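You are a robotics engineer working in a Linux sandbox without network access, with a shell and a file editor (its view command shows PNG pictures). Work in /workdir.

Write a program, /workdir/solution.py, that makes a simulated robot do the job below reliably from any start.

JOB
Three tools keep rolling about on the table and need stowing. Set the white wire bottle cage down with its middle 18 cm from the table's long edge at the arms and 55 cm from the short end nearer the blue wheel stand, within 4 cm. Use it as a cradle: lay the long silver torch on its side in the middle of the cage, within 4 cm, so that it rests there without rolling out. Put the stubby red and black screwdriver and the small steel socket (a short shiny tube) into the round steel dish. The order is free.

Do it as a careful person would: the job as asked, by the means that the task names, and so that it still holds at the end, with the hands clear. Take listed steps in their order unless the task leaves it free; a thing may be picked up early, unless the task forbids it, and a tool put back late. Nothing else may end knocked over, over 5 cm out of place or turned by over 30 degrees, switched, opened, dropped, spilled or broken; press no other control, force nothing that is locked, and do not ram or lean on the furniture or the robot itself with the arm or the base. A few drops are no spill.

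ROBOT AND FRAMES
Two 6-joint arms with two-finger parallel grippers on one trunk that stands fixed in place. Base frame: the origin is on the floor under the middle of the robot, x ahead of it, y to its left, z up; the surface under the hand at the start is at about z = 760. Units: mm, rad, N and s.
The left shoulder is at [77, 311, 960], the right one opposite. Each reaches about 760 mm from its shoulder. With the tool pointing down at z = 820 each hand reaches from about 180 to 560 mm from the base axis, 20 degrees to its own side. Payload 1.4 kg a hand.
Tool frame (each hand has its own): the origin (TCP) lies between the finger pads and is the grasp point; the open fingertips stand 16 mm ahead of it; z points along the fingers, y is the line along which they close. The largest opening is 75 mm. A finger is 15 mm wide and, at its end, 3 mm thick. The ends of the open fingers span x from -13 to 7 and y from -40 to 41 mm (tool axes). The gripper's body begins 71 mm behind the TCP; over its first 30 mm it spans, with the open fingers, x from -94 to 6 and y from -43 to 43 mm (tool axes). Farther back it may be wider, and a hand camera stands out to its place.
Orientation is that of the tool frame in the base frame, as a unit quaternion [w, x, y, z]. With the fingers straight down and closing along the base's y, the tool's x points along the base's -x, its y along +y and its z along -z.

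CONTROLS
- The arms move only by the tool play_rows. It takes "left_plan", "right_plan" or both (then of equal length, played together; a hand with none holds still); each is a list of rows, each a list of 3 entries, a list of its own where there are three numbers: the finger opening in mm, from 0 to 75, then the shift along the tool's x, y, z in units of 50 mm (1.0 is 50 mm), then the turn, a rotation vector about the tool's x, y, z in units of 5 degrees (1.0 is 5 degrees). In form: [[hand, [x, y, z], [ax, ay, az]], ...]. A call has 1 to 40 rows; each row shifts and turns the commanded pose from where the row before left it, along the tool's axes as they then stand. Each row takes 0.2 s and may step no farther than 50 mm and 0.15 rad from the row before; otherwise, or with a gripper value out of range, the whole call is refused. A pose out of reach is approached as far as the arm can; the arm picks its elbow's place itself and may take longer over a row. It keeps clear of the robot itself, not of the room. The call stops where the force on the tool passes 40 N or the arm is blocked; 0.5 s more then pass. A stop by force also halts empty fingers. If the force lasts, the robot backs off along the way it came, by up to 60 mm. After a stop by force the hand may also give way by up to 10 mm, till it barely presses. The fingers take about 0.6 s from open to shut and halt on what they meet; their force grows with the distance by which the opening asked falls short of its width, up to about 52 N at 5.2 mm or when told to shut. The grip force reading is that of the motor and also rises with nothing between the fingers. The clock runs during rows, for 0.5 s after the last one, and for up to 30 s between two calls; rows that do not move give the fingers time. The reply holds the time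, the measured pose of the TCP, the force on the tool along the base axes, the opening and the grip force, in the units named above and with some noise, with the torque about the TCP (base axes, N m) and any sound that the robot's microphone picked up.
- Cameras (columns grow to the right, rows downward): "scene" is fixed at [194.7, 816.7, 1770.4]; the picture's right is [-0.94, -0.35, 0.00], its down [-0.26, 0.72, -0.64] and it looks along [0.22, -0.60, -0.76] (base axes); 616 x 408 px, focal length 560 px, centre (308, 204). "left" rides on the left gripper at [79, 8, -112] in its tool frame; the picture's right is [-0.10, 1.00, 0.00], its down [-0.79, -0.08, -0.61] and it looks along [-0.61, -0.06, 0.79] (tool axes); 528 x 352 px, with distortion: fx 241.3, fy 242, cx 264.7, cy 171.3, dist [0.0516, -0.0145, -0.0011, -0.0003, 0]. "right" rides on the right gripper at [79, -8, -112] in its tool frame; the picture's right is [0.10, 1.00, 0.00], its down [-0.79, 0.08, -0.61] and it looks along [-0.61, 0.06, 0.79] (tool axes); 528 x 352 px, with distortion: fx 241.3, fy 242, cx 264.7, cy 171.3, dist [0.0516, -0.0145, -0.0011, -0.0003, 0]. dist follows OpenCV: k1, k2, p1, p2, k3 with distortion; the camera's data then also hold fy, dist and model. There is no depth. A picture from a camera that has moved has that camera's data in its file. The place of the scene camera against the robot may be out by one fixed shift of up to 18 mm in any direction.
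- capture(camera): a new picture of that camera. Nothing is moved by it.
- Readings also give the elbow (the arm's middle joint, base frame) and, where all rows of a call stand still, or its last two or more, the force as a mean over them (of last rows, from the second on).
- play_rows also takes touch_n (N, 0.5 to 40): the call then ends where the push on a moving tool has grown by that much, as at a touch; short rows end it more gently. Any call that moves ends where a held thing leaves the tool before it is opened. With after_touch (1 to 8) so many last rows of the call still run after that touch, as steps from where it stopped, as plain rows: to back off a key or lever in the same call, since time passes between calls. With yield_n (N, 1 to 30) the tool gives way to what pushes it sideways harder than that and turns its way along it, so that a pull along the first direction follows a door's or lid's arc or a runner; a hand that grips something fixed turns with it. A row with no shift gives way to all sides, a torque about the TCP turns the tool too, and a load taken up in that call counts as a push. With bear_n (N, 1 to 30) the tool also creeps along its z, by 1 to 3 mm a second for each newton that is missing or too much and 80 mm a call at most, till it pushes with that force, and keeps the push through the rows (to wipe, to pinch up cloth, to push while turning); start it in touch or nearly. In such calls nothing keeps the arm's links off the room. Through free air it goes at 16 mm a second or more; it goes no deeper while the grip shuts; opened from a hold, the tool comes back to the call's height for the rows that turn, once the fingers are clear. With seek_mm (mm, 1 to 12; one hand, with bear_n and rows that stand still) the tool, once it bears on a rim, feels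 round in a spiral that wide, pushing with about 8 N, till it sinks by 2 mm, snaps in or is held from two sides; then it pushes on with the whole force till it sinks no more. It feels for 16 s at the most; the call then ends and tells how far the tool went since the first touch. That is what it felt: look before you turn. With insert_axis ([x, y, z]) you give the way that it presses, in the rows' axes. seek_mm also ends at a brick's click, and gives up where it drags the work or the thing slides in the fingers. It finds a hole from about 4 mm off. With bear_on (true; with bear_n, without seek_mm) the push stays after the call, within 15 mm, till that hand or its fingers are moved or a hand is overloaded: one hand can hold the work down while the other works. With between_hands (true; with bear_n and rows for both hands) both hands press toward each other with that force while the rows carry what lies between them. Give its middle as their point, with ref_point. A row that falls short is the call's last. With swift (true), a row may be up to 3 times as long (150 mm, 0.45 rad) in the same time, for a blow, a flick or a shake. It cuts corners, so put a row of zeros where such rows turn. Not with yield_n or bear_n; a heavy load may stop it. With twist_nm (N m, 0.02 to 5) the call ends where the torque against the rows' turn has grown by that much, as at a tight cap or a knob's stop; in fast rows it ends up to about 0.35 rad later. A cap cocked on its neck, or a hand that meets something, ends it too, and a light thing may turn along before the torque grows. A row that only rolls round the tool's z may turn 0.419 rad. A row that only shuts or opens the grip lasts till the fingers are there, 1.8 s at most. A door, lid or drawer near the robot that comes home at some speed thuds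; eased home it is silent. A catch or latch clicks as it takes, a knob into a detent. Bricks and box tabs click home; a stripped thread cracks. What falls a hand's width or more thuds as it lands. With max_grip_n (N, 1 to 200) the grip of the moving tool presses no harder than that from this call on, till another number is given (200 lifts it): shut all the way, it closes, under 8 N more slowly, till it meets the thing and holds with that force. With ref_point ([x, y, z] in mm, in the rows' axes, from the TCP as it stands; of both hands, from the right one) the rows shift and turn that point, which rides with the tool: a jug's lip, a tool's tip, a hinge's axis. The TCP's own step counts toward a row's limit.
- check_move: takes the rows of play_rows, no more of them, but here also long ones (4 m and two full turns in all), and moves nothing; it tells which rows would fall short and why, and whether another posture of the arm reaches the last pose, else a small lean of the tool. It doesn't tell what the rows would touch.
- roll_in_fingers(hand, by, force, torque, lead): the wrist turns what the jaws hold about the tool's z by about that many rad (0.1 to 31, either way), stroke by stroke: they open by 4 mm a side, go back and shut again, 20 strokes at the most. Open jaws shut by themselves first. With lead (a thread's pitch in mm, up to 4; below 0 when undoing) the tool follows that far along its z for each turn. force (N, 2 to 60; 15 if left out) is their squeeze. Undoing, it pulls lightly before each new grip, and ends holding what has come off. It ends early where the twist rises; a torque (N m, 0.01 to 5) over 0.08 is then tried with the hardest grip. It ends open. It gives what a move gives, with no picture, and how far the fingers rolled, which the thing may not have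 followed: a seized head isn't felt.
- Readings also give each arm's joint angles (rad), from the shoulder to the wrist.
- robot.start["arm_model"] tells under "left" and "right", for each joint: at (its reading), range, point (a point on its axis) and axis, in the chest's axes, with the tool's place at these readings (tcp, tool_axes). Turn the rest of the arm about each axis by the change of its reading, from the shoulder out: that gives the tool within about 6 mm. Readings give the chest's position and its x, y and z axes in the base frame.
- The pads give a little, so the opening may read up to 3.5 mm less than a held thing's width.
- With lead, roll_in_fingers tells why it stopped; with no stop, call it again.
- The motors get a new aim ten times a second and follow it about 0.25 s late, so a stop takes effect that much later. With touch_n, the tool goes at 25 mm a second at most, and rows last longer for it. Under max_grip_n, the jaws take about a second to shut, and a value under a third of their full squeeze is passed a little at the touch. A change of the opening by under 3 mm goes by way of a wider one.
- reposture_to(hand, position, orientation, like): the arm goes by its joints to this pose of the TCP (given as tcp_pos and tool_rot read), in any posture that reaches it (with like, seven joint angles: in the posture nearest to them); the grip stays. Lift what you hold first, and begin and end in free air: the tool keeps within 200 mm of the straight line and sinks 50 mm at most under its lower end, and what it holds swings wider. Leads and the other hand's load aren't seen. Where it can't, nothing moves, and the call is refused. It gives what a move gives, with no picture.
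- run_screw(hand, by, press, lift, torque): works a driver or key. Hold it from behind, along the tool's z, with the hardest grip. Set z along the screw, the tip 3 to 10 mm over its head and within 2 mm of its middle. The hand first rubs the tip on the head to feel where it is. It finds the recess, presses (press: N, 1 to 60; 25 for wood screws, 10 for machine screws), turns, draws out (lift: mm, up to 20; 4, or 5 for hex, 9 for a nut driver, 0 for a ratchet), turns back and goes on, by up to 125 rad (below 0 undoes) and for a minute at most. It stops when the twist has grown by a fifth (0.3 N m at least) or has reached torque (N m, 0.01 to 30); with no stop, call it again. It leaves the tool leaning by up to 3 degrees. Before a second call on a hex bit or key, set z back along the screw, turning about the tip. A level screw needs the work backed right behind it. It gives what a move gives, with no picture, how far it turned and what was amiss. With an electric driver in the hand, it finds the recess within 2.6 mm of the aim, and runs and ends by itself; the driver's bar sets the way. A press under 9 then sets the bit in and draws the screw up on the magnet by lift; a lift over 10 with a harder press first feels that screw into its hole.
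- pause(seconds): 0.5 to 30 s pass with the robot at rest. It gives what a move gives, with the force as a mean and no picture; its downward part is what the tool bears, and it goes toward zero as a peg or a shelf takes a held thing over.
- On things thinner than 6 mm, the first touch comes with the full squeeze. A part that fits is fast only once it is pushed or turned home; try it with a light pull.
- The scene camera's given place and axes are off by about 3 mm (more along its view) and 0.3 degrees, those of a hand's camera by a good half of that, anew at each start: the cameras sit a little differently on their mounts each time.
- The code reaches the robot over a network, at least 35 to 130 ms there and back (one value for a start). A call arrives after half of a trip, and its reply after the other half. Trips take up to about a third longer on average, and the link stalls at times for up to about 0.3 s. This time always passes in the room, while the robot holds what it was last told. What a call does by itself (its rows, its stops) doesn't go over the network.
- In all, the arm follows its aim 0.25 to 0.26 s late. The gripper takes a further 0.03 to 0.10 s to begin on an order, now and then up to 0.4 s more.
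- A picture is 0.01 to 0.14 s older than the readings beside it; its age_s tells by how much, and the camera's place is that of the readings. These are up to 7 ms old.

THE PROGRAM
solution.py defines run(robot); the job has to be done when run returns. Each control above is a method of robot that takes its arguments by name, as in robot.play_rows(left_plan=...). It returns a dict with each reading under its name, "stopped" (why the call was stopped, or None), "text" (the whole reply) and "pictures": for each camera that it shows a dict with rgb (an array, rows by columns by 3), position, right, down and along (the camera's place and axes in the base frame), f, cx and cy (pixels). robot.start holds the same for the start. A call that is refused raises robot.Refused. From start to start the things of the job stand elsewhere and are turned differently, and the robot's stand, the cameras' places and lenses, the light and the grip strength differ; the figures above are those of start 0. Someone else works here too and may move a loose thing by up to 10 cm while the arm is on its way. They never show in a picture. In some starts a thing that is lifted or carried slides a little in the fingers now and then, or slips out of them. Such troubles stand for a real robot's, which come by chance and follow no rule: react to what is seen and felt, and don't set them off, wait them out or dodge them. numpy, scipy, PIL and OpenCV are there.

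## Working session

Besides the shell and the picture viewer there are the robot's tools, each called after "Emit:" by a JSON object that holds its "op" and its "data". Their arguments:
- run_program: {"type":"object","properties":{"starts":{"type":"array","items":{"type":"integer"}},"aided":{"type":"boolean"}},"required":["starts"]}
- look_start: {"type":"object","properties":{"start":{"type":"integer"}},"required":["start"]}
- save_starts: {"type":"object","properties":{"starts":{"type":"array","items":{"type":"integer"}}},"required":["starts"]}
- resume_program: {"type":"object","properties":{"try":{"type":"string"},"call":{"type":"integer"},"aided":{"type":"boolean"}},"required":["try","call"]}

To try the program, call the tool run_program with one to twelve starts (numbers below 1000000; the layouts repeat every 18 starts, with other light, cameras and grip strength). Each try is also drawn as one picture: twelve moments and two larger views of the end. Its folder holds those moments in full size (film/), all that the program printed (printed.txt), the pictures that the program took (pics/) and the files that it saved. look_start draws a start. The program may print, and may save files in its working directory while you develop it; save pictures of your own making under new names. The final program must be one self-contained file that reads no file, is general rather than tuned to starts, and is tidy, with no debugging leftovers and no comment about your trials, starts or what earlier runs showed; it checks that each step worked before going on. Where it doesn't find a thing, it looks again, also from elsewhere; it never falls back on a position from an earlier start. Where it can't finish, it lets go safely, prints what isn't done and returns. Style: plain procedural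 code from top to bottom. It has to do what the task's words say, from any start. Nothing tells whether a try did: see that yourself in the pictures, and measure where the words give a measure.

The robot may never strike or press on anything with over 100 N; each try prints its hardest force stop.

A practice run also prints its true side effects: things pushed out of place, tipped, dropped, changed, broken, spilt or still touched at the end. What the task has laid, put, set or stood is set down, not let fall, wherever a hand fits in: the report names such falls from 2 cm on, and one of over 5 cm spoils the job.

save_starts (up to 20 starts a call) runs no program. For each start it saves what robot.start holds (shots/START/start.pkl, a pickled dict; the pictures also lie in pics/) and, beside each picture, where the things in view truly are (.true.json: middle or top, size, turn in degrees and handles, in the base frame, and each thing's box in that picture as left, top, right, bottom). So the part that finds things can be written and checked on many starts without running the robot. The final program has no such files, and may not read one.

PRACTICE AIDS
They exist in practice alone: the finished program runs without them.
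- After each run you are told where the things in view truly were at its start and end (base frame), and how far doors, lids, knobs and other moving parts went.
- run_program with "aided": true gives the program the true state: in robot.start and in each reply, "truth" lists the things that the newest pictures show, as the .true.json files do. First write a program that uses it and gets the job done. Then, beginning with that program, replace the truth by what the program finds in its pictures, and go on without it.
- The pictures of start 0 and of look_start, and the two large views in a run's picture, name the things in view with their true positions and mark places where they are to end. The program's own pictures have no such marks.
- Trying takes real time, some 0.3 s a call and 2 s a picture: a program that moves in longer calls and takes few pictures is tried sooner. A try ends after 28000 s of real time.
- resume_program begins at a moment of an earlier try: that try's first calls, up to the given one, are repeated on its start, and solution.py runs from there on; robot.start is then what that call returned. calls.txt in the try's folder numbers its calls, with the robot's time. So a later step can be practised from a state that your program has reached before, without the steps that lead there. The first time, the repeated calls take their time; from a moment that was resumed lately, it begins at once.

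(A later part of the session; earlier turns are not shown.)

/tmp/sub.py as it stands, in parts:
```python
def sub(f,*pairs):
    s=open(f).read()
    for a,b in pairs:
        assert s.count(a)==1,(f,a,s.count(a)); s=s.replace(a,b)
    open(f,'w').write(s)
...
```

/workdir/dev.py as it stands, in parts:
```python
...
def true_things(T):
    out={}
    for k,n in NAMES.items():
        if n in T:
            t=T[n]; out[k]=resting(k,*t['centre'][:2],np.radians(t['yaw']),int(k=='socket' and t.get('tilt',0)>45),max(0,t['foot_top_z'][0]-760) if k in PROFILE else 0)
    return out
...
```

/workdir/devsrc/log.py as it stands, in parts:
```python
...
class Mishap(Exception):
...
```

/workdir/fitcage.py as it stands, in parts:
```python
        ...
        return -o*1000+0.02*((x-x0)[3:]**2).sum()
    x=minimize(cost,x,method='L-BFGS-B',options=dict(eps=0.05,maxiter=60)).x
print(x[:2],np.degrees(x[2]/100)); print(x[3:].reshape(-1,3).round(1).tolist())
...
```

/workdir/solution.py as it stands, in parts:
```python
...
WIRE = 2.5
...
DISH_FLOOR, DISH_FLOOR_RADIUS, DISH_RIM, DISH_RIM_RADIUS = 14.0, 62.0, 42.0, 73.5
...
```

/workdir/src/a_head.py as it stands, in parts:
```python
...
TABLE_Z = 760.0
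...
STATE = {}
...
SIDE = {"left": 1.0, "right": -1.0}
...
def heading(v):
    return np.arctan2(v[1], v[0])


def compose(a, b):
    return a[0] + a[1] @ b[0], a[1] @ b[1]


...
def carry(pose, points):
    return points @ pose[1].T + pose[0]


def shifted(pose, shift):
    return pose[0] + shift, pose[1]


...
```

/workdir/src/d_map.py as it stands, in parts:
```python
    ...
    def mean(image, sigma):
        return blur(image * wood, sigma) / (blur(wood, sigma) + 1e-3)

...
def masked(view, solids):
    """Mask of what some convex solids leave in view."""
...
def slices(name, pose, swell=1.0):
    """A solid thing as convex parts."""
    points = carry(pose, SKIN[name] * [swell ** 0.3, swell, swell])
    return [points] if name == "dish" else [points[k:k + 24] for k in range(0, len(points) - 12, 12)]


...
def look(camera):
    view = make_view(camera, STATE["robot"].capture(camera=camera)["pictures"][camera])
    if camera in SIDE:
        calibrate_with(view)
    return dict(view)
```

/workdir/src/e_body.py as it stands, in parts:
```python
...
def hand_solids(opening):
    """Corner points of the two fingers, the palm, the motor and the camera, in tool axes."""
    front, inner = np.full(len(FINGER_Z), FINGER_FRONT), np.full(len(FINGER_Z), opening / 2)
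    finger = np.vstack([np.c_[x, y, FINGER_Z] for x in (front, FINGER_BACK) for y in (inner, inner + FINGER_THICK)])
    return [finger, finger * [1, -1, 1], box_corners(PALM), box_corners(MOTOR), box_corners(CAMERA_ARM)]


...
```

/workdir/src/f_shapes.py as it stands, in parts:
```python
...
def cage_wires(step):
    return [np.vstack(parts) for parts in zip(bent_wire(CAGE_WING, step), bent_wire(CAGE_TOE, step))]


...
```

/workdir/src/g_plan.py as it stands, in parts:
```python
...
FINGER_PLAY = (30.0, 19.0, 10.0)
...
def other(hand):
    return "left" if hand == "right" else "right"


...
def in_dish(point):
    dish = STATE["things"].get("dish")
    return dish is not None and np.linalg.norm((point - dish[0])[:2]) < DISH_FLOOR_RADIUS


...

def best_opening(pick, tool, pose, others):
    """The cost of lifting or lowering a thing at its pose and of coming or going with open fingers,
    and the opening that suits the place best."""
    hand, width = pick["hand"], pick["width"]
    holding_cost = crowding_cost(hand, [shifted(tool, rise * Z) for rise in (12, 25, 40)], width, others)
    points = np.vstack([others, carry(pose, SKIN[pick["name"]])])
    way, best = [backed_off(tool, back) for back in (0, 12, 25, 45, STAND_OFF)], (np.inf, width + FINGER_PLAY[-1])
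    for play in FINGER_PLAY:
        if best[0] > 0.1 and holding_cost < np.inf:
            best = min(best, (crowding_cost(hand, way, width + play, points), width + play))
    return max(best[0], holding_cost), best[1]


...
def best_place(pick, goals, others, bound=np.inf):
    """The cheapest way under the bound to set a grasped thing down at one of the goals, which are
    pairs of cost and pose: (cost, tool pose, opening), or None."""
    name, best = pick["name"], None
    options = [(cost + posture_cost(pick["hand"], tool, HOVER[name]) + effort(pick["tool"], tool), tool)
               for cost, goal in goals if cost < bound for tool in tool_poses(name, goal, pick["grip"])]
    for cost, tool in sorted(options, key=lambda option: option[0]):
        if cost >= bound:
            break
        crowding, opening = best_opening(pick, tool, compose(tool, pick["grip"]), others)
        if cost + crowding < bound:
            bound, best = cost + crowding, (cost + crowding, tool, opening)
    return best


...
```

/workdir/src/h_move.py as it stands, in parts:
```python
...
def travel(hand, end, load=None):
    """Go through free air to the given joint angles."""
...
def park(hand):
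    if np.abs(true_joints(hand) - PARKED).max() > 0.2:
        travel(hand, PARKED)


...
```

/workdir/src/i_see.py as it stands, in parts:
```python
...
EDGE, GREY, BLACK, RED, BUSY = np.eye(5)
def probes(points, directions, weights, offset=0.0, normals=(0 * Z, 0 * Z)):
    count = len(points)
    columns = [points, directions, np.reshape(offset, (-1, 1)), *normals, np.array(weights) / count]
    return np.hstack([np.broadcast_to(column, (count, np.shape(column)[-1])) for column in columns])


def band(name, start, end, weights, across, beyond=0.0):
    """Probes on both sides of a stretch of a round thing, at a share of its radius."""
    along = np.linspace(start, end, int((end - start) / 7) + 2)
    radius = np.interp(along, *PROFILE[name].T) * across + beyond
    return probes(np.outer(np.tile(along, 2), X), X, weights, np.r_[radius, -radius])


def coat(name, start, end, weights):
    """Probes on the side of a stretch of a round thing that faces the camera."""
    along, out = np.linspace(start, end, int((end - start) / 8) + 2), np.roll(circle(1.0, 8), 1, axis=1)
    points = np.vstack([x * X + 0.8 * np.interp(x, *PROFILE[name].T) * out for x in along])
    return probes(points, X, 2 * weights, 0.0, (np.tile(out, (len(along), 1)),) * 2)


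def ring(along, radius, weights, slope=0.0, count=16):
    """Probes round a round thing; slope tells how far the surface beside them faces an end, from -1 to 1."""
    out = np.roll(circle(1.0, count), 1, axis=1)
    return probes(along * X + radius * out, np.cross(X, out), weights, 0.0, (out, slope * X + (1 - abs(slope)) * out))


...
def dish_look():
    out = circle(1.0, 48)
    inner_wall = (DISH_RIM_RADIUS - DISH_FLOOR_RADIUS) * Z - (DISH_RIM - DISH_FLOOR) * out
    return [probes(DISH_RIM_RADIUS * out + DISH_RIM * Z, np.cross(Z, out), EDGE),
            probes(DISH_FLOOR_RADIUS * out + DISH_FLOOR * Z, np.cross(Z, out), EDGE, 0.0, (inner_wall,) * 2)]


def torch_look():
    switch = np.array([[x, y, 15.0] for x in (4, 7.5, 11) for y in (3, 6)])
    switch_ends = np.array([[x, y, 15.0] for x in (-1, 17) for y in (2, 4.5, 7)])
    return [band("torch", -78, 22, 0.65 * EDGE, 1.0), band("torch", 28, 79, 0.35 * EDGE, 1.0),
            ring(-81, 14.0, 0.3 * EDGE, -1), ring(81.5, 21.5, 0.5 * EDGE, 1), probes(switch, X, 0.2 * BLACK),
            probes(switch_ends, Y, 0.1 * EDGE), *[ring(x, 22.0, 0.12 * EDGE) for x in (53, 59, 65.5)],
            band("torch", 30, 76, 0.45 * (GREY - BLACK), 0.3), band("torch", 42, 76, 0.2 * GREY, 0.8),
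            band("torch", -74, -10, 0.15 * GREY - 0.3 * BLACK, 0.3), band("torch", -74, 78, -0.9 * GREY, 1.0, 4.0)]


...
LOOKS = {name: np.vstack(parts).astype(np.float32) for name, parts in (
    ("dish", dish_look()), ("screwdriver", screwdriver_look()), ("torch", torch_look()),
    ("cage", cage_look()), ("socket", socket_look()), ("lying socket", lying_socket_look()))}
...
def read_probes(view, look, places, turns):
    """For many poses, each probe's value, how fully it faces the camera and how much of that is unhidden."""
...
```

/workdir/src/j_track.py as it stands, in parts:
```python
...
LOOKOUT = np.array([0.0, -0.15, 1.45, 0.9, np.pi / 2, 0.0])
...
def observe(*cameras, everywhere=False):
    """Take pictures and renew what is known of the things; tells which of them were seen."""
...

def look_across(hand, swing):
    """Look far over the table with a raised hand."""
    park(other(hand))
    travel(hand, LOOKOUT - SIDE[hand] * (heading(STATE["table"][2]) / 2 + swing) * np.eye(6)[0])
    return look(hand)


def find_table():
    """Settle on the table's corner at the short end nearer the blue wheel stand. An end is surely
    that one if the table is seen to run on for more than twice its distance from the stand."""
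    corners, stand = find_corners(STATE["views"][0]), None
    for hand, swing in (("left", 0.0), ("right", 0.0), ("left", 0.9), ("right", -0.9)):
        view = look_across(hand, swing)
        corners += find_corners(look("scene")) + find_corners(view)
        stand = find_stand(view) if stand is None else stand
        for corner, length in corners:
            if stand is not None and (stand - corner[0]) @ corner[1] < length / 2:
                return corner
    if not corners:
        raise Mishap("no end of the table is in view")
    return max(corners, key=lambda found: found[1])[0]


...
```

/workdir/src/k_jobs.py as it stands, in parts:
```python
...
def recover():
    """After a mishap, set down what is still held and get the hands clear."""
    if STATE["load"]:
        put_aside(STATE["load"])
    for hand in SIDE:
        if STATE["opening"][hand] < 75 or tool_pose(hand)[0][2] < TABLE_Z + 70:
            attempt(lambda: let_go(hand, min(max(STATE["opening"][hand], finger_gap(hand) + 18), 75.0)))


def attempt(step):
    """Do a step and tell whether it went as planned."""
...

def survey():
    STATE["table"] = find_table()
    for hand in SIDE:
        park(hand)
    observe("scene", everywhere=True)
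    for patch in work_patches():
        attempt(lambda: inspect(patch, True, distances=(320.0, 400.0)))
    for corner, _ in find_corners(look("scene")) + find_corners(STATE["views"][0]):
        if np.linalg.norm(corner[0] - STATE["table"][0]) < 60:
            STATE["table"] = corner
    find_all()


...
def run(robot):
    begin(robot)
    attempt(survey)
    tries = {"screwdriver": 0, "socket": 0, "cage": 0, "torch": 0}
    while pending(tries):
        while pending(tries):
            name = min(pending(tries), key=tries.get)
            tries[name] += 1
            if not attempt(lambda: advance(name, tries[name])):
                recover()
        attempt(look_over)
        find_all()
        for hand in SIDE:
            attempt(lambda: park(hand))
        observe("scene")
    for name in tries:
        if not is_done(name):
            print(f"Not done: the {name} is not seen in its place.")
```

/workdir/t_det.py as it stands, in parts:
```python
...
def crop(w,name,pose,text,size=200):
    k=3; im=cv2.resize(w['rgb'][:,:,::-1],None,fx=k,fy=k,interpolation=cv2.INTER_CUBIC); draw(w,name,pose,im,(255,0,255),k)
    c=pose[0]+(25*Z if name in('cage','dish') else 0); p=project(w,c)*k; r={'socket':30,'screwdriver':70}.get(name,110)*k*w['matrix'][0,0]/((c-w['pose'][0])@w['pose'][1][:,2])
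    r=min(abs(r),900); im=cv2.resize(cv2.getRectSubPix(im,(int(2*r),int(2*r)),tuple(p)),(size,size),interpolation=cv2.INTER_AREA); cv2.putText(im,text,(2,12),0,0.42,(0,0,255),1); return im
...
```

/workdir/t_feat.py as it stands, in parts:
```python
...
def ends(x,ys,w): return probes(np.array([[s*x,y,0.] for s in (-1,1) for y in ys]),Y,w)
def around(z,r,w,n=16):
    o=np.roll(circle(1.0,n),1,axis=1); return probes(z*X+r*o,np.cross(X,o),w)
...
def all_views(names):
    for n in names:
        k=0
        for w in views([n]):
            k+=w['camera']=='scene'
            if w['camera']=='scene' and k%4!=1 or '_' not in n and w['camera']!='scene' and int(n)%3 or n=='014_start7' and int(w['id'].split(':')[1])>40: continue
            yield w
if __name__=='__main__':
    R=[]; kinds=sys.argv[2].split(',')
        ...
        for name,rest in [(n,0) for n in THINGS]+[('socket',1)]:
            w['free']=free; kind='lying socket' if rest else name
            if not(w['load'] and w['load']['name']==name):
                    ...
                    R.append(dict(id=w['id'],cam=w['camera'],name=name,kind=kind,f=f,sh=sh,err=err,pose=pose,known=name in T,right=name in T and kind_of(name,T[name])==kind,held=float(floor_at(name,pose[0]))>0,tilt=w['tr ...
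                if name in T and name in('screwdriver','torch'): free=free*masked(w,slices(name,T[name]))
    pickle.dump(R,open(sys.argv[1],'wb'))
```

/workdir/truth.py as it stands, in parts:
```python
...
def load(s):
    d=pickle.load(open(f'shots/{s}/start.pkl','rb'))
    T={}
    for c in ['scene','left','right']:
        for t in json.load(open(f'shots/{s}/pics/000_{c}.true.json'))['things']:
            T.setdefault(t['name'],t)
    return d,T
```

```bash
cd /workdir && cat sub.py && python - <<'E'
from sub import *
sub('src/g_plan.py',
('''def best_opening(pick, tool, pose, others):''','''def floor_clearance(tool, width):
    """The few mm by which a tool has to stay higher to keep its fingertips off the table or the dish's floor."""
    lowest = carry(tool, np.vstack(hand_solids(width + FINGER_PLAY[-1])[:2]))[:, 2].min()
    return np.clip(TABLE_Z + DISH_FLOOR * in_dish(tool[0]) + 2.0 - lowest, 0.0, 8.0)


def best_opening(pick, tool, pose, others):'''),
('''        if cost >= bound:
            break
        crowding, opening = best_opening(pick, tool, compose(tool, pick["grip"]), others)
''','''        if cost >= bound:
            break
        rise = floor_clearance(tool, pick["width"])
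        cost, tool = cost + rise / 4, shifted(tool, rise * Z)
        crowding, opening = best_opening(pick, tool, compose(tool, pick["grip"]), others)
'''))
sub('src/j_track.py',
('''def look_across(hand, swing):
    """Look far over the table with a raised hand."""
    park(other(hand))
    travel(hand, LOOKOUT - SIDE[hand] * (heading(STATE["table"][2]) / 2 + swing) * np.eye(6)[0])
    return look(hand)
''','''def go_to_lookout(hand, swing):
    """Raise a hand so that its camera looks far over the table."""
    park(other(hand))
    travel(hand, LOOKOUT - SIDE[hand] * (heading(STATE["table"][2]) / 2 + swing) * np.eye(6)[0])
'''),
('''        view = look_across(hand, swing)
''','''        attempt(lambda: go_to_lookout(hand, swing))
        view = look(hand)
'''),
('''    """Settle on the table's corner at the short end nearer the blue wheel stand. An end is surely
    that one if the table is seen to run on for more than twice its distance from the stand."""''',
'''    """The table's corner at the short end nearer the blue wheel stand, or None. An end is surely
    that one if the table is seen to run on for more than twice its distance from the stand."""'''),
('''    if not corners:
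        raise Mishap("no end of the table is in view")
    return max(corners, key=lambda found: found[1])[0]
''','''    return max(corners, key=lambda found: found[1])[0] if corners else None
'''))
sub('src/k_jobs.py',
('''    STATE["table"] = find_table()
    for hand in SIDE:
        park(hand)
    observe("scene", everywhere=True)
''','''    park_both()
    observe("scene", everywhere=True)
'''),
('''def survey():''','''def park_both():
    for hand in SIDE:
        attempt(lambda: park(hand))


def survey():'''),
('''    attempt(survey)
''','''    STATE["table"] = find_table()
    if STATE["table"] is None:
        print("Not done: nothing is stowed, since no end of the table is seen.")
        return
    survey()
'''),
('''        for hand in SIDE:
            attempt(lambda: park(hand))
        observe("scene")
    for name in tries:''','''        park_both()
        observe("scene")
    for name in tries:'''))
E
cat devsrc/spoil.py devsrc/quit.py devsrc/nolie.py; cat /tmp/f1.txt /tmp/f2.txt; ls feat
```

```text
def sub(f,*pairs):
    s=open(f).read()
    for a,b in pairs:
        assert s.count(a)==1,(f,a,s.count(a)); s=s.replace(a,b)
    open(f,'w').write(s)
def cut(f,a,b,new):
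    s=open(f).read(); i=s.index(a); j=s.index(b,i) if b else len(s); open(f,'w').write(s[:i]+new+s[j:])

_survey = survey
def survey():
    _survey()
    pick = line_up("socket", True); take(pick); hand = pick["hand"]
    others = scenery(STATE["things"]); best = None
    for cost, goal in sorted(spare_goals("socket", resting("socket", *tool_pose(hand)[0][:2], 0, 1)), key=lambda g: g[0])[:250]:
        for tip in (0.78,):
            tool = compose((goal[0] + 12 * Z, goal[1] @ turn(Y, -np.pi / 2 + tip)), inverse(pick["grip"]))
            for a in np.radians(np.arange(0, 360, 30)):
                tool = compose((goal[0] + 16 * Z, goal[1] @ turn(Y, -np.pi / 2 + tip) @ turn(X, a)), inverse(pick["grip"]))
                if tool[1][2, 2] < -0.4 and abs(tool[1][2, 1]) < 0.6:
                    c = cost + posture_cost(hand, tool, 40)
                    if c < (best[0] if best else 9):
                        c += crowding_cost(hand, [tool], 48, others)
                        if c < (best[0] if best else 9): best = c, tool
    tool = best[1]
    travel(hand, solve_joints(hand, shifted(tool, 40 * Z)), pick); reach(hand, tool)
    STATE["load"] = None; set_fingers(hand, 48.0); withdraw(hand)
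    shun = []
    for k in range(6):
        attempt(lambda: inspect(patch_of_table(tool[0], 60), shun=shun, distances=[(200., 200., 230., 260., 320., 400.)[k]])); shun.append(STATE["views"][-1]["pose"][0])
        observe("scene")
    STATE["things"]["socket"] = resting("socket", *tool[0][:2], 0, 1); STATE["trust"]["socket"] = 0.0

_survey2 = survey
def survey():
    _survey2(); raise KeyboardInterrupt if False else RuntimeError("done")

_sightings = sightings
def sightings(view, name, middle, radius):
    return [f for f in _sightings(view, name, middle, radius) if name != "socket" or stands_upright(f[2])]
```

```bash
cd /workdir && cat > groups.py <<'E'
"""feature groups per kind: label -> probes with unit weight"""
from t_feat import *
CUE={'E':EDGE,'G':GREY,'K':BLACK,'R':RED,'B':BUSY}
def fam(G,label,make,cues):
    for c in cues: G[label+' '+c]=make(CUE[c]).astype(np.float32)
def groups(kind):
    G={}
    if kind=='torch':
        sw=np.array([[x,y,15.0] for x in (4,7.5,11) for y in (3,6)]); se=np.array([[x,y,15.0] for x in (-1,17) for y in (2,4.5,7)])
        fam(G,'band(-78,22,1)',lambda w:band('torch',-78,22,w,1.0),'E'); fam(G,'band(28,79,1)',lambda w:band('torch',28,79,w,1.0),'E')
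        fam(G,'ring(-81,14,-1)',lambda w:ring(-81,14.,w,-1),'E'); fam(G,'ring(81.5,21.5,1)',lambda w:ring(81.5,21.5,w,1),'E')
        fam(G,'switch',lambda w:probes(sw,X,w),'K'); fam(G,'switch_ends',lambda w:probes(se,Y,w),'E')
        fam(G,'rings53',lambda w:np.vstack([ring(x,22.,w/3) for x in (53,59,65.5)]),'E')
        fam(G,'ring41',lambda w:ring(41,22.,w),'E')
        fam(G,'band(30,76,.3)',lambda w:band('torch',30,76,w,.3),'GKBE'); fam(G,'band(42,76,.8)',lambda w:band('torch',42,76,w,.8),'GK')
        fam(G,'band(-74,-10,.3)',lambda w:band('torch',-74,-10,w,.3),'GKE'); fam(G,'band(-74,-10,.7)',lambda w:band('torch',-74,-10,w,.7),'GKE')
        fam(G,'band(-74,78,1,4)',lambda w:band('torch',-74,78,w,1.,4.),'GK'); fam(G,'band(-74,78,1,9)',lambda w:band('torch',-74,78,w,1.,9.),'GEB')
        fam(G,'ends(92)',lambda w:ends(92,(-10,0,10),w),'GB'); fam(G,'band(-74,76,.4)',lambda w:band('torch',-74,76,w,.4),'R')
    if kind=='screwdriver':
        n='screwdriver'
        fam(G,'band(-36,4,1)',lambda w:band(n,-36,4,w,1.),'E'); fam(G,'band(12,44,1)',lambda w:band(n,12,44,w,1.),'E')
        fam(G,'ring(-37,17)',lambda w:ring(-37,17.,w),'E'); fam(G,'ring(-37,17,-.5)',lambda w:ring(-37,17.,w,-.5),'E'); fam(G,'ring(-5,12.5)',lambda w:ring(-5,12.5,w),'E'); fam(G,'ring(6.5,12,1)',lambda w:ring(6.5,12.,w,1),'E')
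        fam(G,'coat(-43,-39)',lambda w:coat(n,-43,-39,w),'R'); fam(G,'ring(-44,9,-.6)',lambda w:ring(-44,9.,w,-.6),'R'); fam(G,'coat(-2,4)',lambda w:coat(n,-2,4,w),'R')
        fam(G,'coat(-31,-12)',lambda w:coat(n,-31,-12,w),'KRG'); fam(G,'band(14,30,0)',lambda w:band(n,14,30,w,0.),'GB'); fam(G,'band(36,45,0)',lambda w:band(n,36,45,w,0.),'K')
        fam(G,'band(-40,4,1,5)',lambda w:band(n,-40,4,w,1.,5.),'RKB'); fam(G,'band(16,44,1,6)',lambda w:band(n,16,44,w,1.,6.),'RKB')
    if kind=='socket':
        n='socket'
        fam(G,'ring(14,9,1)',lambda w:ring(14,9.,w,1,20),'E'); fam(G,'ring(14,6.8,1)',lambda w:ring(14,6.8,w,1,20),'E'); fam(G,'ring(-14,9,-1)',lambda w:ring(-14,9.,w,-1),'E')
        fam(G,'band(-11,11,1)',lambda w:band(n,-11,11,w,1.),'E'); fam(G,'band(13,14,.5)',lambda w:band(n,13,14,w,.5),'GKB'); fam(G,'band(-10,-3,.4)',lambda w:band(n,-10,-3,w,.4),'GKBE')
        fam(G,'around(10,17)',lambda w:around(10,17,w),'BGK'); fam(G,'around(0,26)',lambda w:around(0,26,w),'BGK'); fam(G,'band(-10,13,.4)',lambda w:band(n,-10,13,w,.4),'R')
    if kind=='lying socket':
        n='socket'
        fam(G,'band(-11,11,1)',lambda w:band(n,-11,11,w,1.),'E'); fam(G,'rings(14,9)',lambda w:np.vstack([ring(14,9.,w/2,1),ring(-14,9.,w/2,-1)]),'E')
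        fam(G,'band(-10,10,.3)',lambda w:band(n,-10,10,w,.3),'GKBER'); fam(G,'band(-10,10,.7)',lambda w:band(n,-10,10,w,.7),'GK')
        fam(G,'band(-12,12,1,7)',lambda w:band(n,-12,12,w,1.,7.),'BGK'); fam(G,'ends(24)',lambda w:ends(24,(-8,0,8),w),'BGK'); fam(G,'band(-16,16,1,16)',lambda w:band(n,-16,16,w,1.,16.),'BG')
    if kind=='cage':
        p,d=cage_wires(7.0); high=np.interp(p[:,2],[6,20],[0.4,1.2])[:,None]
        fam(G,'wire',lambda w:probes(p,d,high*w),'GK'); fam(G,'side',lambda w:np.vstack([probes(p,d,high*w/2,o) for o in (WIRE,-WIRE)]),'E'); fam(G,'off7.5',lambda w:np.vstack([probes(p,d,high*w/2,o) for o in (7.5,-7.5)]),'GEK')
    if kind=='dish':
        L=dish_look(); G['rim']=L[0].astype(np.float32); G['floor']=L[1].astype(np.float32)
    return G
if __name__=='__main__':
    R=sum([pickle.load(open(f,'rb')) for f in sys.argv[2:]],[]); by={}
    for r in R: by.setdefault(r['id'],[]).append(r)
    GG={k:groups(k) for k in LOOKS}; ALL={k:np.vstack(list(g.values())) for k,g in GG.items()}; IDX={k:np.repeat(np.arange(len(g)),[len(v) for v in g.values()]) for k,g in GG.items()}
    for w in all_views(list(dict.fromkeys(i.split(':')[0] for i in by))):
        T=true_things(w['truth']); free=w['free'].astype(np.float32)
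        if w['load']: T.pop(w['load']['name'],None)
        for name in THINGS:
            w['free']=free
            for r in by.get(w['id'],[]):
                if r['name']!=name: continue
                k=r['kind']; L=ALL[k]; v,f,s=[a[0] for a in read_probes(w,L,r['pose'][0][None],r['pose'][1][None])]; wt=np.abs(L[:,13:]).sum(1)
                r['S'],r['F'],r['V']=[np.bincount(IDX[k],a).astype(np.float32) for a in (v*s,f*wt,s*wt)]; r['dist']=np.linalg.norm(r['pose'][0]-w['pose'][0])
            if name in T and name in('screwdriver','torch'): free=free*masked(w,slices(name,T[name]))
    pickle.dump(R,open(sys.argv[1],'wb'))
E
sleep 560; ls feat
```

```text
(no output)
```

```bash
cd /workdir && cat > t_tune.py <<'E'
"""t_tune.py feat.pkl kind [l2]: weights of the feature groups"""
from groups import *
from scipy.optimize import minimize
A0={'torch':{'band(-78,22,1) E':.65,'band(28,79,1) E':.35,'ring(-81,14,-1) E':.3,'ring(81.5,21.5,1) E':.5,'switch K':.2,'switch_ends E':.1,'rings53 E':.36,'band(30,76,.3) G':.45,'band(30,76,.3) K':-.45,'band(42,76,.8) G':.2,'band(-74,-10,.3) G':.15,'band(-74,-10,.3) K':-.3,'band(-74,78,1,4) G':-.9},
'screwdriver':{'band(-36,4,1) E':.5,'band(12,44,1) E':.5,'ring(-37,17) E':1,'ring(-5,12.5) E':.6,'ring(6.5,12,1) E':.3,'coat(-43,-39) R':.4,'coat(-2,4) R':.3,'coat(-31,-12) K':.15,'coat(-31,-12) R':-.4,'band(14,30,0) G':.2},
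'socket':{'ring(14,9,1) E':.5,'ring(14,6.8,1) E':.4,'ring(-14,9,-1) E':.8,'band(-11,11,1) E':.35,'band(13,14,.5) G':.1,'band(13,14,.5) K':.15,'band(-10,-3,.4) K':-.3,'around(10,17) B':-.3,'around(10,17) G':-.3},
'lying socket':{'band(-11,11,1) E':.6,'rings(14,9) E':.6,'band(-10,10,.3) G':.3,'band(-10,10,.3) B':.3,'band(-10,10,.3) K':-.3,'band(-12,12,1,7) B':-.4,'band(-12,12,1,7) G':-.4,'ends(24) B':-.4,'ends(24) G':-.4},
'cage':{'wire G':1,'wire K':-.5,'side E':1.2,'off7.5 G':-.6,'off7.5 E':-.6,'off7.5 K':-.6},'dish':{'rim':1,'floor':1}}
def data(file,kind):
    R=[r for r in pickle.load(open(file,'rb')) if r['kind']==kind and 'S' in r]
    for r in R:
        d,y=np.hypot(*r['err'][:2]),abs(r['err'][2]); r['d']=d
        r['pos']=bool(r['right'] and d<(6 if 'socket' in kind else 9) and y<10 and not(kind=='cage' and r['tilt']>10))
        r['neg']=bool(d>(20 if 'socket' in kind else 16) or y>22 or (not r['right'] and d<6 and 'socket' in kind and 0)) and not(kind=='cage' and r['tilt']>10 and d<40)
    best={}
    for r in R:
        if r['pos'] and r['f']>best.get(r['id'],{'f':-9})['f']: best[r['id']]=r
    return list(best.values()),[r for r in R if r['neg']]
def pack(R): return [np.array([r[k] for r in R],float) for k in 'SFV']
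def score(a,D):
    S,F,V=D; p=a.clip(0); sh=V@p/(F@p); return (S@a)/(F@p)/(0.75*sh+0.25),sh
def report(a,P,N,tag):
    (sp,hp),(sn,hn)=score(a,pack(P)),score(a,pack(N)); cam=np.array([r['cam']!='scene' for r in P]); top=np.sort(sn[hn>0.85])[::-1]
    print(tag,'neg top',top[[0,1,2,4,9,29]],'neg(sh>.6)',np.sort(sn[hn>0.6])[::-1][[0,2,9]])
    for c,n in ((cam,'hand'),(~cam,'scene')):
        m=c&(hp>0.85)
        if m.any(): print('   ',n,m.sum(),'pos pct 1,5,10,25,50',np.percentile(sp[m],[1,5,10,25,50]),'above neg#1,#3,#10: %.3f %.3f %.3f'%tuple((sp[m]>top[k]).mean() for k in (0,2,9)))
def tune(a0,P,N,l2,keep=None):
    DP,DN=pack(P),pack(N); wp=(score(a0,DP)[1]>0.6)*np.array([1. if r['cam']!='scene' else .5 for r in P]); wn=(score(a0,DN)[1]>0.6)*1.
    keep=np.ones(len(a0),bool) if keep is None else keep; level=np.median(score(a0,DP)[0][wp>0])
    def loss(x):
        a=np.zeros(len(a0)); a[keep]=x[:-1]; sp,sn=score(a,DP)[0],score(a,DN)[0]; m=(sp*wp).sum()/wp.sum(); k=25/m
        return ((np.logaddexp(0,-k*(sp-x[-1]*m)).clip(max=4)*wp).sum()+3*(np.logaddexp(0,k*(sn-x[-1]*m))*wn).sum())/wp.sum()+l2*((a-a0)**2).sum()+0.3*l2*np.sqrt(a**2+1e-4).sum()+(a.clip(0).sum()-a0.clip(0).sum())**2
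    r=minimize(loss,np.r_[a0[keep]+1e-3,0.6],method='L-BFGS-B',options={'maxiter':150}); a=np.zeros(len(a0)); a[keep]=r.x[:-1]; return a,r.fun
if __name__=='__main__':
    kind=sys.argv[2]; G=list(groups(kind)); a0=np.array([A0[kind].get(g,0.) for g in G]); P,N=data(sys.argv[1],kind); print(len(P),len(N))
    N=[r for r in N if r['f']>np.percentile([r['f'] for r in N],50)]
    report(a0,P,N,'now'); l2=float((sys.argv+[0.02])[3]); a,f=tune(a0,P,N,l2); report(a,P,N,'all'); a,f=tune(a0,P,N,l2,np.abs(a)>0.07); a=(a*20).round()/20; report(a,P,N,'few')
    print({g:float(x) for g,x in zip(G,a) if x})
    pickle.dump(a,open(f'feat/w_{kind}.pkl','wb'))
E
sleep 570; ls feat
```

```text
(no output)
```

```bash
cd /workdir; for i in $(seq 57); do [ -f feat/f1.pkl ] && [ -f feat/f2.pkl ] && break; sleep 10; done; ls feat; cat /tmp/f1.txt /tmp/f2.txt
```

```text
f1.pkl
f2.pkl
```

```bash
cd /workdir; for i in $(seq 57); do [ -f feat/f1.pkl ] && [ -f feat/f2.pkl ] && break; sleep 10; done; ls feat; cat /tmp/f1.txt /tmp/f2.txt
```

```text
f1.pkl
f2.pkl
```

```bash
cd /workdir; export OMP_NUM_THREADS=1; (python groups.py feat/g1.pkl feat/f1.pkl > /tmp/g1.txt 2>&1 &  python groups.py feat/g2.pkl feat/f2.pkl > /tmp/g2.txt 2>&1; wait); cat /tmp/g1.txt /tmp/g2.txt; python -c "
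import pickle
pickle.dump(pickle.load(open('feat/g1.pkl','rb'))+pickle.load(open('feat/g2.pkl','rb')),open('feat/g.pkl','wb'))"; ls -la feat; for k in torch screwdriver socket 'lying socket' cage dish; do echo "== $k"; python t_tune.py feat/g.pkl "$k"; done
```

```text
total 44896
drwxr-xr-x  2 agent agent     4096 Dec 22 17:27 .
drwxr-xr-x 11 agent agent     4096 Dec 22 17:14 ..
-rw-r--r--  1 agent agent  4461250 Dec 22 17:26 f1.pkl
-rw-r--r--  1 agent agent  4511429 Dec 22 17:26 f2.pkl
-rw-r--r--  1 agent agent 18911734 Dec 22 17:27 g.pkl
-rw-r--r--  1 agent agent  8990326 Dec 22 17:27 g1.pkl
-rw-r--r--  1 agent agent  9078281 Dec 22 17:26 g2.pkl
== torch
468 4134
now neg top [0.49 0.48 0.48 0.47 0.43 0.41] neg(sh>.6) [0.49 0.48 0.44]
    hand 163 pos pct 1,5,10,25,50 [0.28 0.36 0.4  0.44 0.49] above neg#1,#3,#10: 0.521 0.552 0.785
    scene 126 pos pct 1,5,10,25,50 [0.38 0.42 0.44 0.47 0.5 ] above neg#1,#3,#10: 0.587 0.643 0.937
all neg top [0.3  0.3  0.29 0.28 0.27 0.24] neg(sh>.6) [0.32 0.31 0.28]
    hand 148 pos pct 1,5,10,25,50 [0.27 0.3  0.32 0.35 0.4 ] above neg#1,#3,#10: 0.953 0.966 0.986
    scene 125 pos pct 1,5,10,25,50 [0.27 0.29 0.3  0.32 0.35] above neg#1,#3,#10: 0.912 0.920 0.968
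few neg top [0.33 0.33 0.32 0.31 0.29 0.26] neg(sh>.6) [0.35 0.33 0.31]
    hand 149 pos pct 1,5,10,25,50 [0.3  0.33 0.34 0.38 0.43] above neg#1,#3,#10: 0.946 0.960 0.993
    scene 125 pos pct 1,5,10,25,50 [0.29 0.32 0.33 0.35 0.38] above neg#1,#3,#10: 0.920 0.920 0.968
{'band(-78,22,1) E': 0.5, 'ring(-81,14,-1) E': 0.55, 'ring(81.5,21.5,1) E': 0.8, 'switch K': 0.25, 'switch_ends E': 0.15, 'rings53 E': 0.4, 'ring41 E': -0.1, 'band(30,76,.3) G': 0.15, 'band(30,76,.3) E': 0.1, 'band(42,76,.8) K': -0.2, 'band(-74,-10,.3) G': 0.15, 'band(-74,-10,.3) E': 0.1, 'band(-74,-10,.7) G': -0.15, 'band(-74,-10,.7) K': -0.5, 'band(-74,78,1,4) G': -0.45, 'band(-74,78,1,9) B': -0.15, 'ends(92) G': -0.1, 'ends(92) B': 0.1}
== screwdriver
478 4276
now neg top [0.61 0.61 0.57 0.56 0.53 0.49] neg(sh>.6) [0.61 0.6  0.55]
    hand 250 pos pct 1,5,10,25,50 [0.52 0.55 0.59 0.71 0.78] above neg#1,#3,#10: 0.868 0.916 0.984
    scene 130 pos pct 1,5,10,25,50 [0.45 0.51 0.53 0.56 0.61] above neg#1,#3,#10: 0.546 0.738 0.877
all neg top [0.6  0.6  0.58 0.56 0.53 0.49] neg(sh>.6) [0.6  0.59 0.54]
    hand 250 pos pct 1,5,10,25,50 [0.53 0.56 0.59 0.7  0.76] above neg#1,#3,#10: 0.876 0.916 0.988
    scene 130 pos pct 1,5,10,25,50 [0.45 0.51 0.53 0.56 0.6 ] above neg#1,#3,#10: 0.523 0.654 0.862
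few neg top [0.61 0.61 0.58 0.57 0.54 0.5 ] neg(sh>.6) [0.61 0.6  0.55]
    hand 250 pos pct 1,5,10,25,50 [0.52 0.56 0.59 0.71 0.78] above neg#1,#3,#10: 0.872 0.916 0.988
    scene 130 pos pct 1,5,10,25,50 [0.45 0.52 0.53 0.56 0.61] above neg#1,#3,#10: 0.531 0.708 0.885
{'band(-36,4,1) E': 0.5, 'band(12,44,1) E': 0.5, 'ring(-37,17) E': 1.0, 'ring(-5,12.5) E': 0.6, 'ring(6.5,12,1) E': 0.3, 'coat(-43,-39) R': 0.4, 'coat(-2,4) R': 0.3, 'coat(-31,-12) K': 0.15, 'coat(-31,-12) R': -0.25, 'band(14,30,0) G': 0.2}
== socket
430 4095
now neg top [0.62 0.42 0.42 0.4  0.39 0.36] neg(sh>.6) [0.62 0.47 0.4 ]
    hand 233 pos pct 1,5,10,25,50 [0.29 0.39 0.43 0.51 0.6 ] above neg#1,#3,#10: 0.365 0.914 0.940
    scene 109 pos pct 1,5,10,25,50 [0.14 0.24 0.33 0.48 0.54] above neg#1,#3,#10: 0.183 0.826 0.835
all neg top [0.44 0.28 0.27 0.26 0.26 0.25] neg(sh>.6) [0.44 0.29 0.26]
    hand 226 pos pct 1,5,10,25,50 [0.22 0.29 0.33 0.38 0.42] above neg#1,#3,#10: 0.336 0.973 0.973
    scene 108 pos pct 1,5,10,25,50 [0.11 0.25 0.29 0.33 0.37] above neg#1,#3,#10: 0.157 0.944 0.944
few neg top [0.47 0.29 0.29 0.28 0.27 0.26] neg(sh>.6) [0.47 0.3  0.28]
    hand 226 pos pct 1,5,10,25,50 [0.23 0.3  0.32 0.38 0.42] above neg#1,#3,#10: 0.217 0.965 0.973
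    scene 107 pos pct 1,5,10,25,50 [0.13 0.26 0.3  0.36 0.39] above neg#1,#3,#10: 0.140 0.925 0.944
{'ring(14,9,1) E': 0.45, 'ring(14,6.8,1) E': 0.25, 'ring(-14,9,-1) E': 0.6, 'band(-11,11,1) E': 0.4, 'band(-10,-3,.4) K': -0.3, 'around(10,17) B': -0.3, 'around(10,17) K': 0.15, 'around(0,26) G': 0.25, 'around(0,26) K': 0.2}
== lying socket
56 2258
now neg top [0.5  0.5  0.48 0.46 0.45 0.42] neg(sh>.6) [0.56 0.52 0.49]
    hand 45 pos pct 1,5,10,25,50 [0.34 0.35 0.37 0.42 0.48] above neg#1,#3,#10: 0.422 0.511 0.622
    scene 7 pos pct 1,5,10,25,50 [0.4  0.4  0.41 0.43 0.45] above neg#1,#3,#10: 0.000 0.429 0.571
all neg top [0.4  0.38 0.38 0.36 0.34 0.32] neg(sh>.6) [0.4  0.39 0.37]
    hand 45 pos pct 1,5,10,25,50 [0.34 0.38 0.4  0.43 0.48] above neg#1,#3,#10: 0.867 0.933 0.978
    scene 7 pos pct 1,5,10,25,50 [0.39 0.39 0.4  0.41 0.42] above neg#1,#3,#10: 0.714 1.000 1.000
few neg top [0.64 0.64 0.63 0.62 0.6  0.58] neg(sh>.6) [0.64 0.63 0.61]
    hand 45 pos pct 1,5,10,25,50 [0.5  0.55 0.55 0.58 0.61] above neg#1,#3,#10: 0.356 0.356 0.556
    scene 7 pos pct 1,5,10,25,50 [0.6  0.61 0.61 0.61 0.62] above neg#1,#3,#10: 0.000 0.000 0.857
{'band(-11,11,1) E': 0.6, 'rings(14,9) E': 0.6, 'band(-10,10,.3) G': 0.3, 'band(-10,10,.3) K': -0.15, 'band(-10,10,.3) B': 0.3, 'band(-12,12,1,7) G': -0.25, 'ends(24) G': -0.25}
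== cage
413 4387
now neg top [0.47 0.47 0.45 0.45 0.42 0.39] neg(sh>.6) [0.49 0.48 0.46]
    hand 84 pos pct 1,5,10,25,50 [0.21 0.3  0.39 0.46 0.52] above neg#1,#3,#10: 0.714 0.833 0.881
    scene 134 pos pct 1,5,10,25,50 [0.17 0.27 0.33 0.38 0.42] above neg#1,#3,#10: 0.224 0.381 0.522
all neg top [-2.65 -2.82 -3.12 -3.23 -3.4  -3.64] neg(sh>.6) [-2.59 -2.65 -3.11]
    hand 85 pos pct 1,5,10,25,50 [-12.99 -12.16 -11.98 -11.42 -10.59] above neg#1,#3,#10: 0.000 0.000 0.000
    scene 132 pos pct 1,5,10,25,50 [-11.67 -10.64 -10.48 -10.05  -9.19] above neg#1,#3,#10: 0.000 0.000 0.000
few neg top [-2.67 -2.84 -3.14 -3.25 -3.42 -3.66] neg(sh>.6) [-2.61 -2.67 -3.13]
    hand 85 pos pct 1,5,10,25,50 [-13.07 -12.25 -12.06 -11.49 -10.66] above neg#1,#3,#10: 0.000 0.000 0.000
    scene 132 pos pct 1,5,10,25,50 [-11.75 -10.72 -10.55 -10.12  -9.25] above neg#1,#3,#10: 0.000 0.000 0.000
{'wire G': -30.35, 'wire K': -0.55, 'side E': -26.3, 'off7.5 G': 1.55, 'off7.5 E': 1.6, 'off7.5 K': -0.35}
== dish
478 3440
now neg top [0.8  0.8  0.8  0.8  0.8  0.73] neg(sh>.6) [0.8 0.8 0.8]
    hand 87 pos pct 1,5,10,25,50 [0.45 0.57 0.66 0.71 0.79] above neg#1,#3,#10: 0.368 0.368 0.379
    scene 91 pos pct 1,5,10,25,50 [0.52 0.56 0.57 0.61 0.64] above neg#1,#3,#10: 0.000 0.000 0.000
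all neg top [0.8  0.8  0.8  0.8  0.8  0.73] neg(sh>.6) [0.8 0.8 0.8]
    hand 87 pos pct 1,5,10,25,50 [0.45 0.57 0.66 0.71 0.79] above neg#1,#3,#10: 0.368 0.368 0.379
    scene 91 pos pct 1,5,10,25,50 [0.52 0.56 0.57 0.61 0.64] above neg#1,#3,#10: 0.000 0.000 0.000
few neg top [0.8  0.8  0.8  0.8  0.8  0.73] neg(sh>.6) [0.8 0.8 0.8]
    hand 87 pos pct 1,5,10,25,50 [0.45 0.57 0.66 0.71 0.79] above neg#1,#3,#10: 0.368 0.368 0.379
    scene 91 pos pct 1,5,10,25,50 [0.52 0.56 0.57 0.61 0.64] above neg#1,#3,#10: 0.000 0.000 0.000
{'rim': 1.0, 'floor': 1.0}
/workdir/t_tune.py:21: RuntimeWarning: invalid value encountered in divide
  S,F,V=D; p=a.clip(0); sh=V@p/(F@p); return (S@a)/(F@p)/(0.75*sh+0.25),sh
/workdir/t_tune.py:21: RuntimeWarning: divide by zero encountered in divide
  S,F,V=D; p=a.clip(0); sh=V@p/(F@p); return (S@a)/(F@p)/(0.75*sh+0.25),sh
/workdir/t_tune.py:33: RuntimeWarning: invalid value encountered in logaddexp
  return ((np.logaddexp(0,-k*(sp-x[-1]*m)).clip(max=4)*wp).sum()+3*(np.logaddexp(0,k*(sn-x[-1]*m))*wn).sum())/wp.sum()+l2*((a-a0)**2).sum()+0.3*l2*np.sqrt(a**2+1e-4).sum()+(a.clip(0).sum()-a0.clip(0).sum())**2
```

```bash
cd /workdir; export OMP_NUM_THREADS=1; cat > t_neg.py <<'E'
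"""t_neg.py feat kind neg|pos n [w]: crops of the worst cases"""
from t_tune import *
kind=sys.argv[2]; P,N=data(sys.argv[1],kind); G=list(groups(kind)); a=pickle.load(open(f'feat/w_{kind}.pkl','rb')) if len(sys.argv)>5 else np.array([A0[kind].get(g,0.) for g in G])
R=N if sys.argv[3]=='neg' else P; s,h=score(a,pack(R)); o=[i for i in np.argsort(-s if R is N else s) if h[i]>0.7 and (R is N or R[i]['cam']!='scene')][:int(sys.argv[4])]; ims=[]
for i in o:
    r=R[i]; n,k=r['id'].split(':'); w=pickle.load(open(f'data/{n}.pkl','rb'))[int(k)]
    print(r['id'],r['cam'],'%.2f %.2f'%(s[i],h[i]),r['err'].round(),'held'*r['held'],'load'*bool(w['load']),end=' | ')
    ims.append(crop(w,r['name'],r['pose'],'%s %.2f'%(r['id'][-10:],s[i]),190))
while len(ims)%6: ims.append(ims[0]*0)
cv2.imwrite('v/a.png',np.vstack([np.hstack(ims[k:k+6]) for k in range(0,len(ims),6)]))
E
for k in dish cage screwdriver; do echo; echo == $k; python t_neg.py feat/g.pkl $k neg 12; cp v/a.png v/$k.png; done; python -c "
import cv2,numpy as np
cv2.imwrite('v/a.png',np.vstack([cv2.imread(f'v/{k}.png') for k in ('dish','cage','screwdriver')]))"
```

```text
== dish
016_start25:0 scene 0.80 1.00 [999. 999. 999.]   | 016_start25:66 scene 0.80 1.00 [999. 999. 999.]   | 016_start25:51 scene 0.80 1.00 [999. 999. 999.]  load | 016_start25:51 scene 0.80 1.00 [999. 999. 999.]  load | 016_start25:66 scene 0.80 1.00 [999. 999. 999.]   | 016_start25:66 scene 0.80 1.00 [999. 999. 999.]   | 009_start3:0 scene 0.80 1.00 [999. 999. 999.]   | 012_start3:0 scene 0.80 1.00 [999. 999. 999.]   | 013_start3:0 scene 0.80 1.00 [999. 999. 999.]   | 016_start25:66 scene 0.80 1.00 [999. 999. 999.]   | 016_start25:0 scene 0.80 1.00 [999. 999. 999.]   | 012_start3:0 scene 0.80 1.00 [999. 999. 999.]   | 
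== cage
014_start9:41 scene 0.49 0.74 [ -4.   8. 180.]  load | 014_start9:41 scene 0.49 0.74 [ -4.   8. 180.]  load | 012_start6:5 left 0.48 0.83 [  -2.    7. -179.]   | 012_start6:5 left 0.48 0.83 [  -2.    7. -179.]   | 015_start12:25 left 0.47 0.79 [ -0.  -9. 179.]   | 015_start12:25 left 0.47 0.79 [ -0.  -9. 179.]   | 012_start6:6 left 0.47 0.89 [  -0.    8. -179.]   | 012_start6:6 left 0.47 0.89 [   0.    8. -179.]   | 014_start9:41 scene 0.47 0.73 [  -7.   12. -180.]  load | 015_start2:25 left 0.46 0.78 [ -3.  -9. 180.]   | 015_start2:25 left 0.46 0.78 [ -3.  -9. 180.]   | 014_start36:27 left 0.45 0.87 [  -5.    7. -180.]   | 
== screwdriver
53:0 scene 0.61 1.00 [-26.   4.   1.]   | 67:0 scene 0.61 1.00 [-24.  -1.  -2.]   | 014_start8:31 scene 0.57 1.00 [-21.   2.  -1.]  load | 017_start46:17 right 0.56 1.00 [ -0.  18. 166.]   | 017_start30:19 right 0.56 1.00 [-10. -16.  23.]   | 67:0 scene 0.55 1.00 [-21.  -5.  11.]   | 67:0 scene 0.55 1.00 [-21.  -5.  11.]   | 012_start6:14 left 0.54 0.80 [  -4.   39. -164.]   | 60:0 scene 0.54 1.00 [  -9.   37. -156.]   | 014_start9:0 scene 0.54 1.00 [ -39.  -13. -179.]   | 9:0 scene 0.53 1.00 [ -38.  -12. -179.]   | 014_start9:20 right 0.53 0.89 [  4.   2. -23.] held  | 
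```

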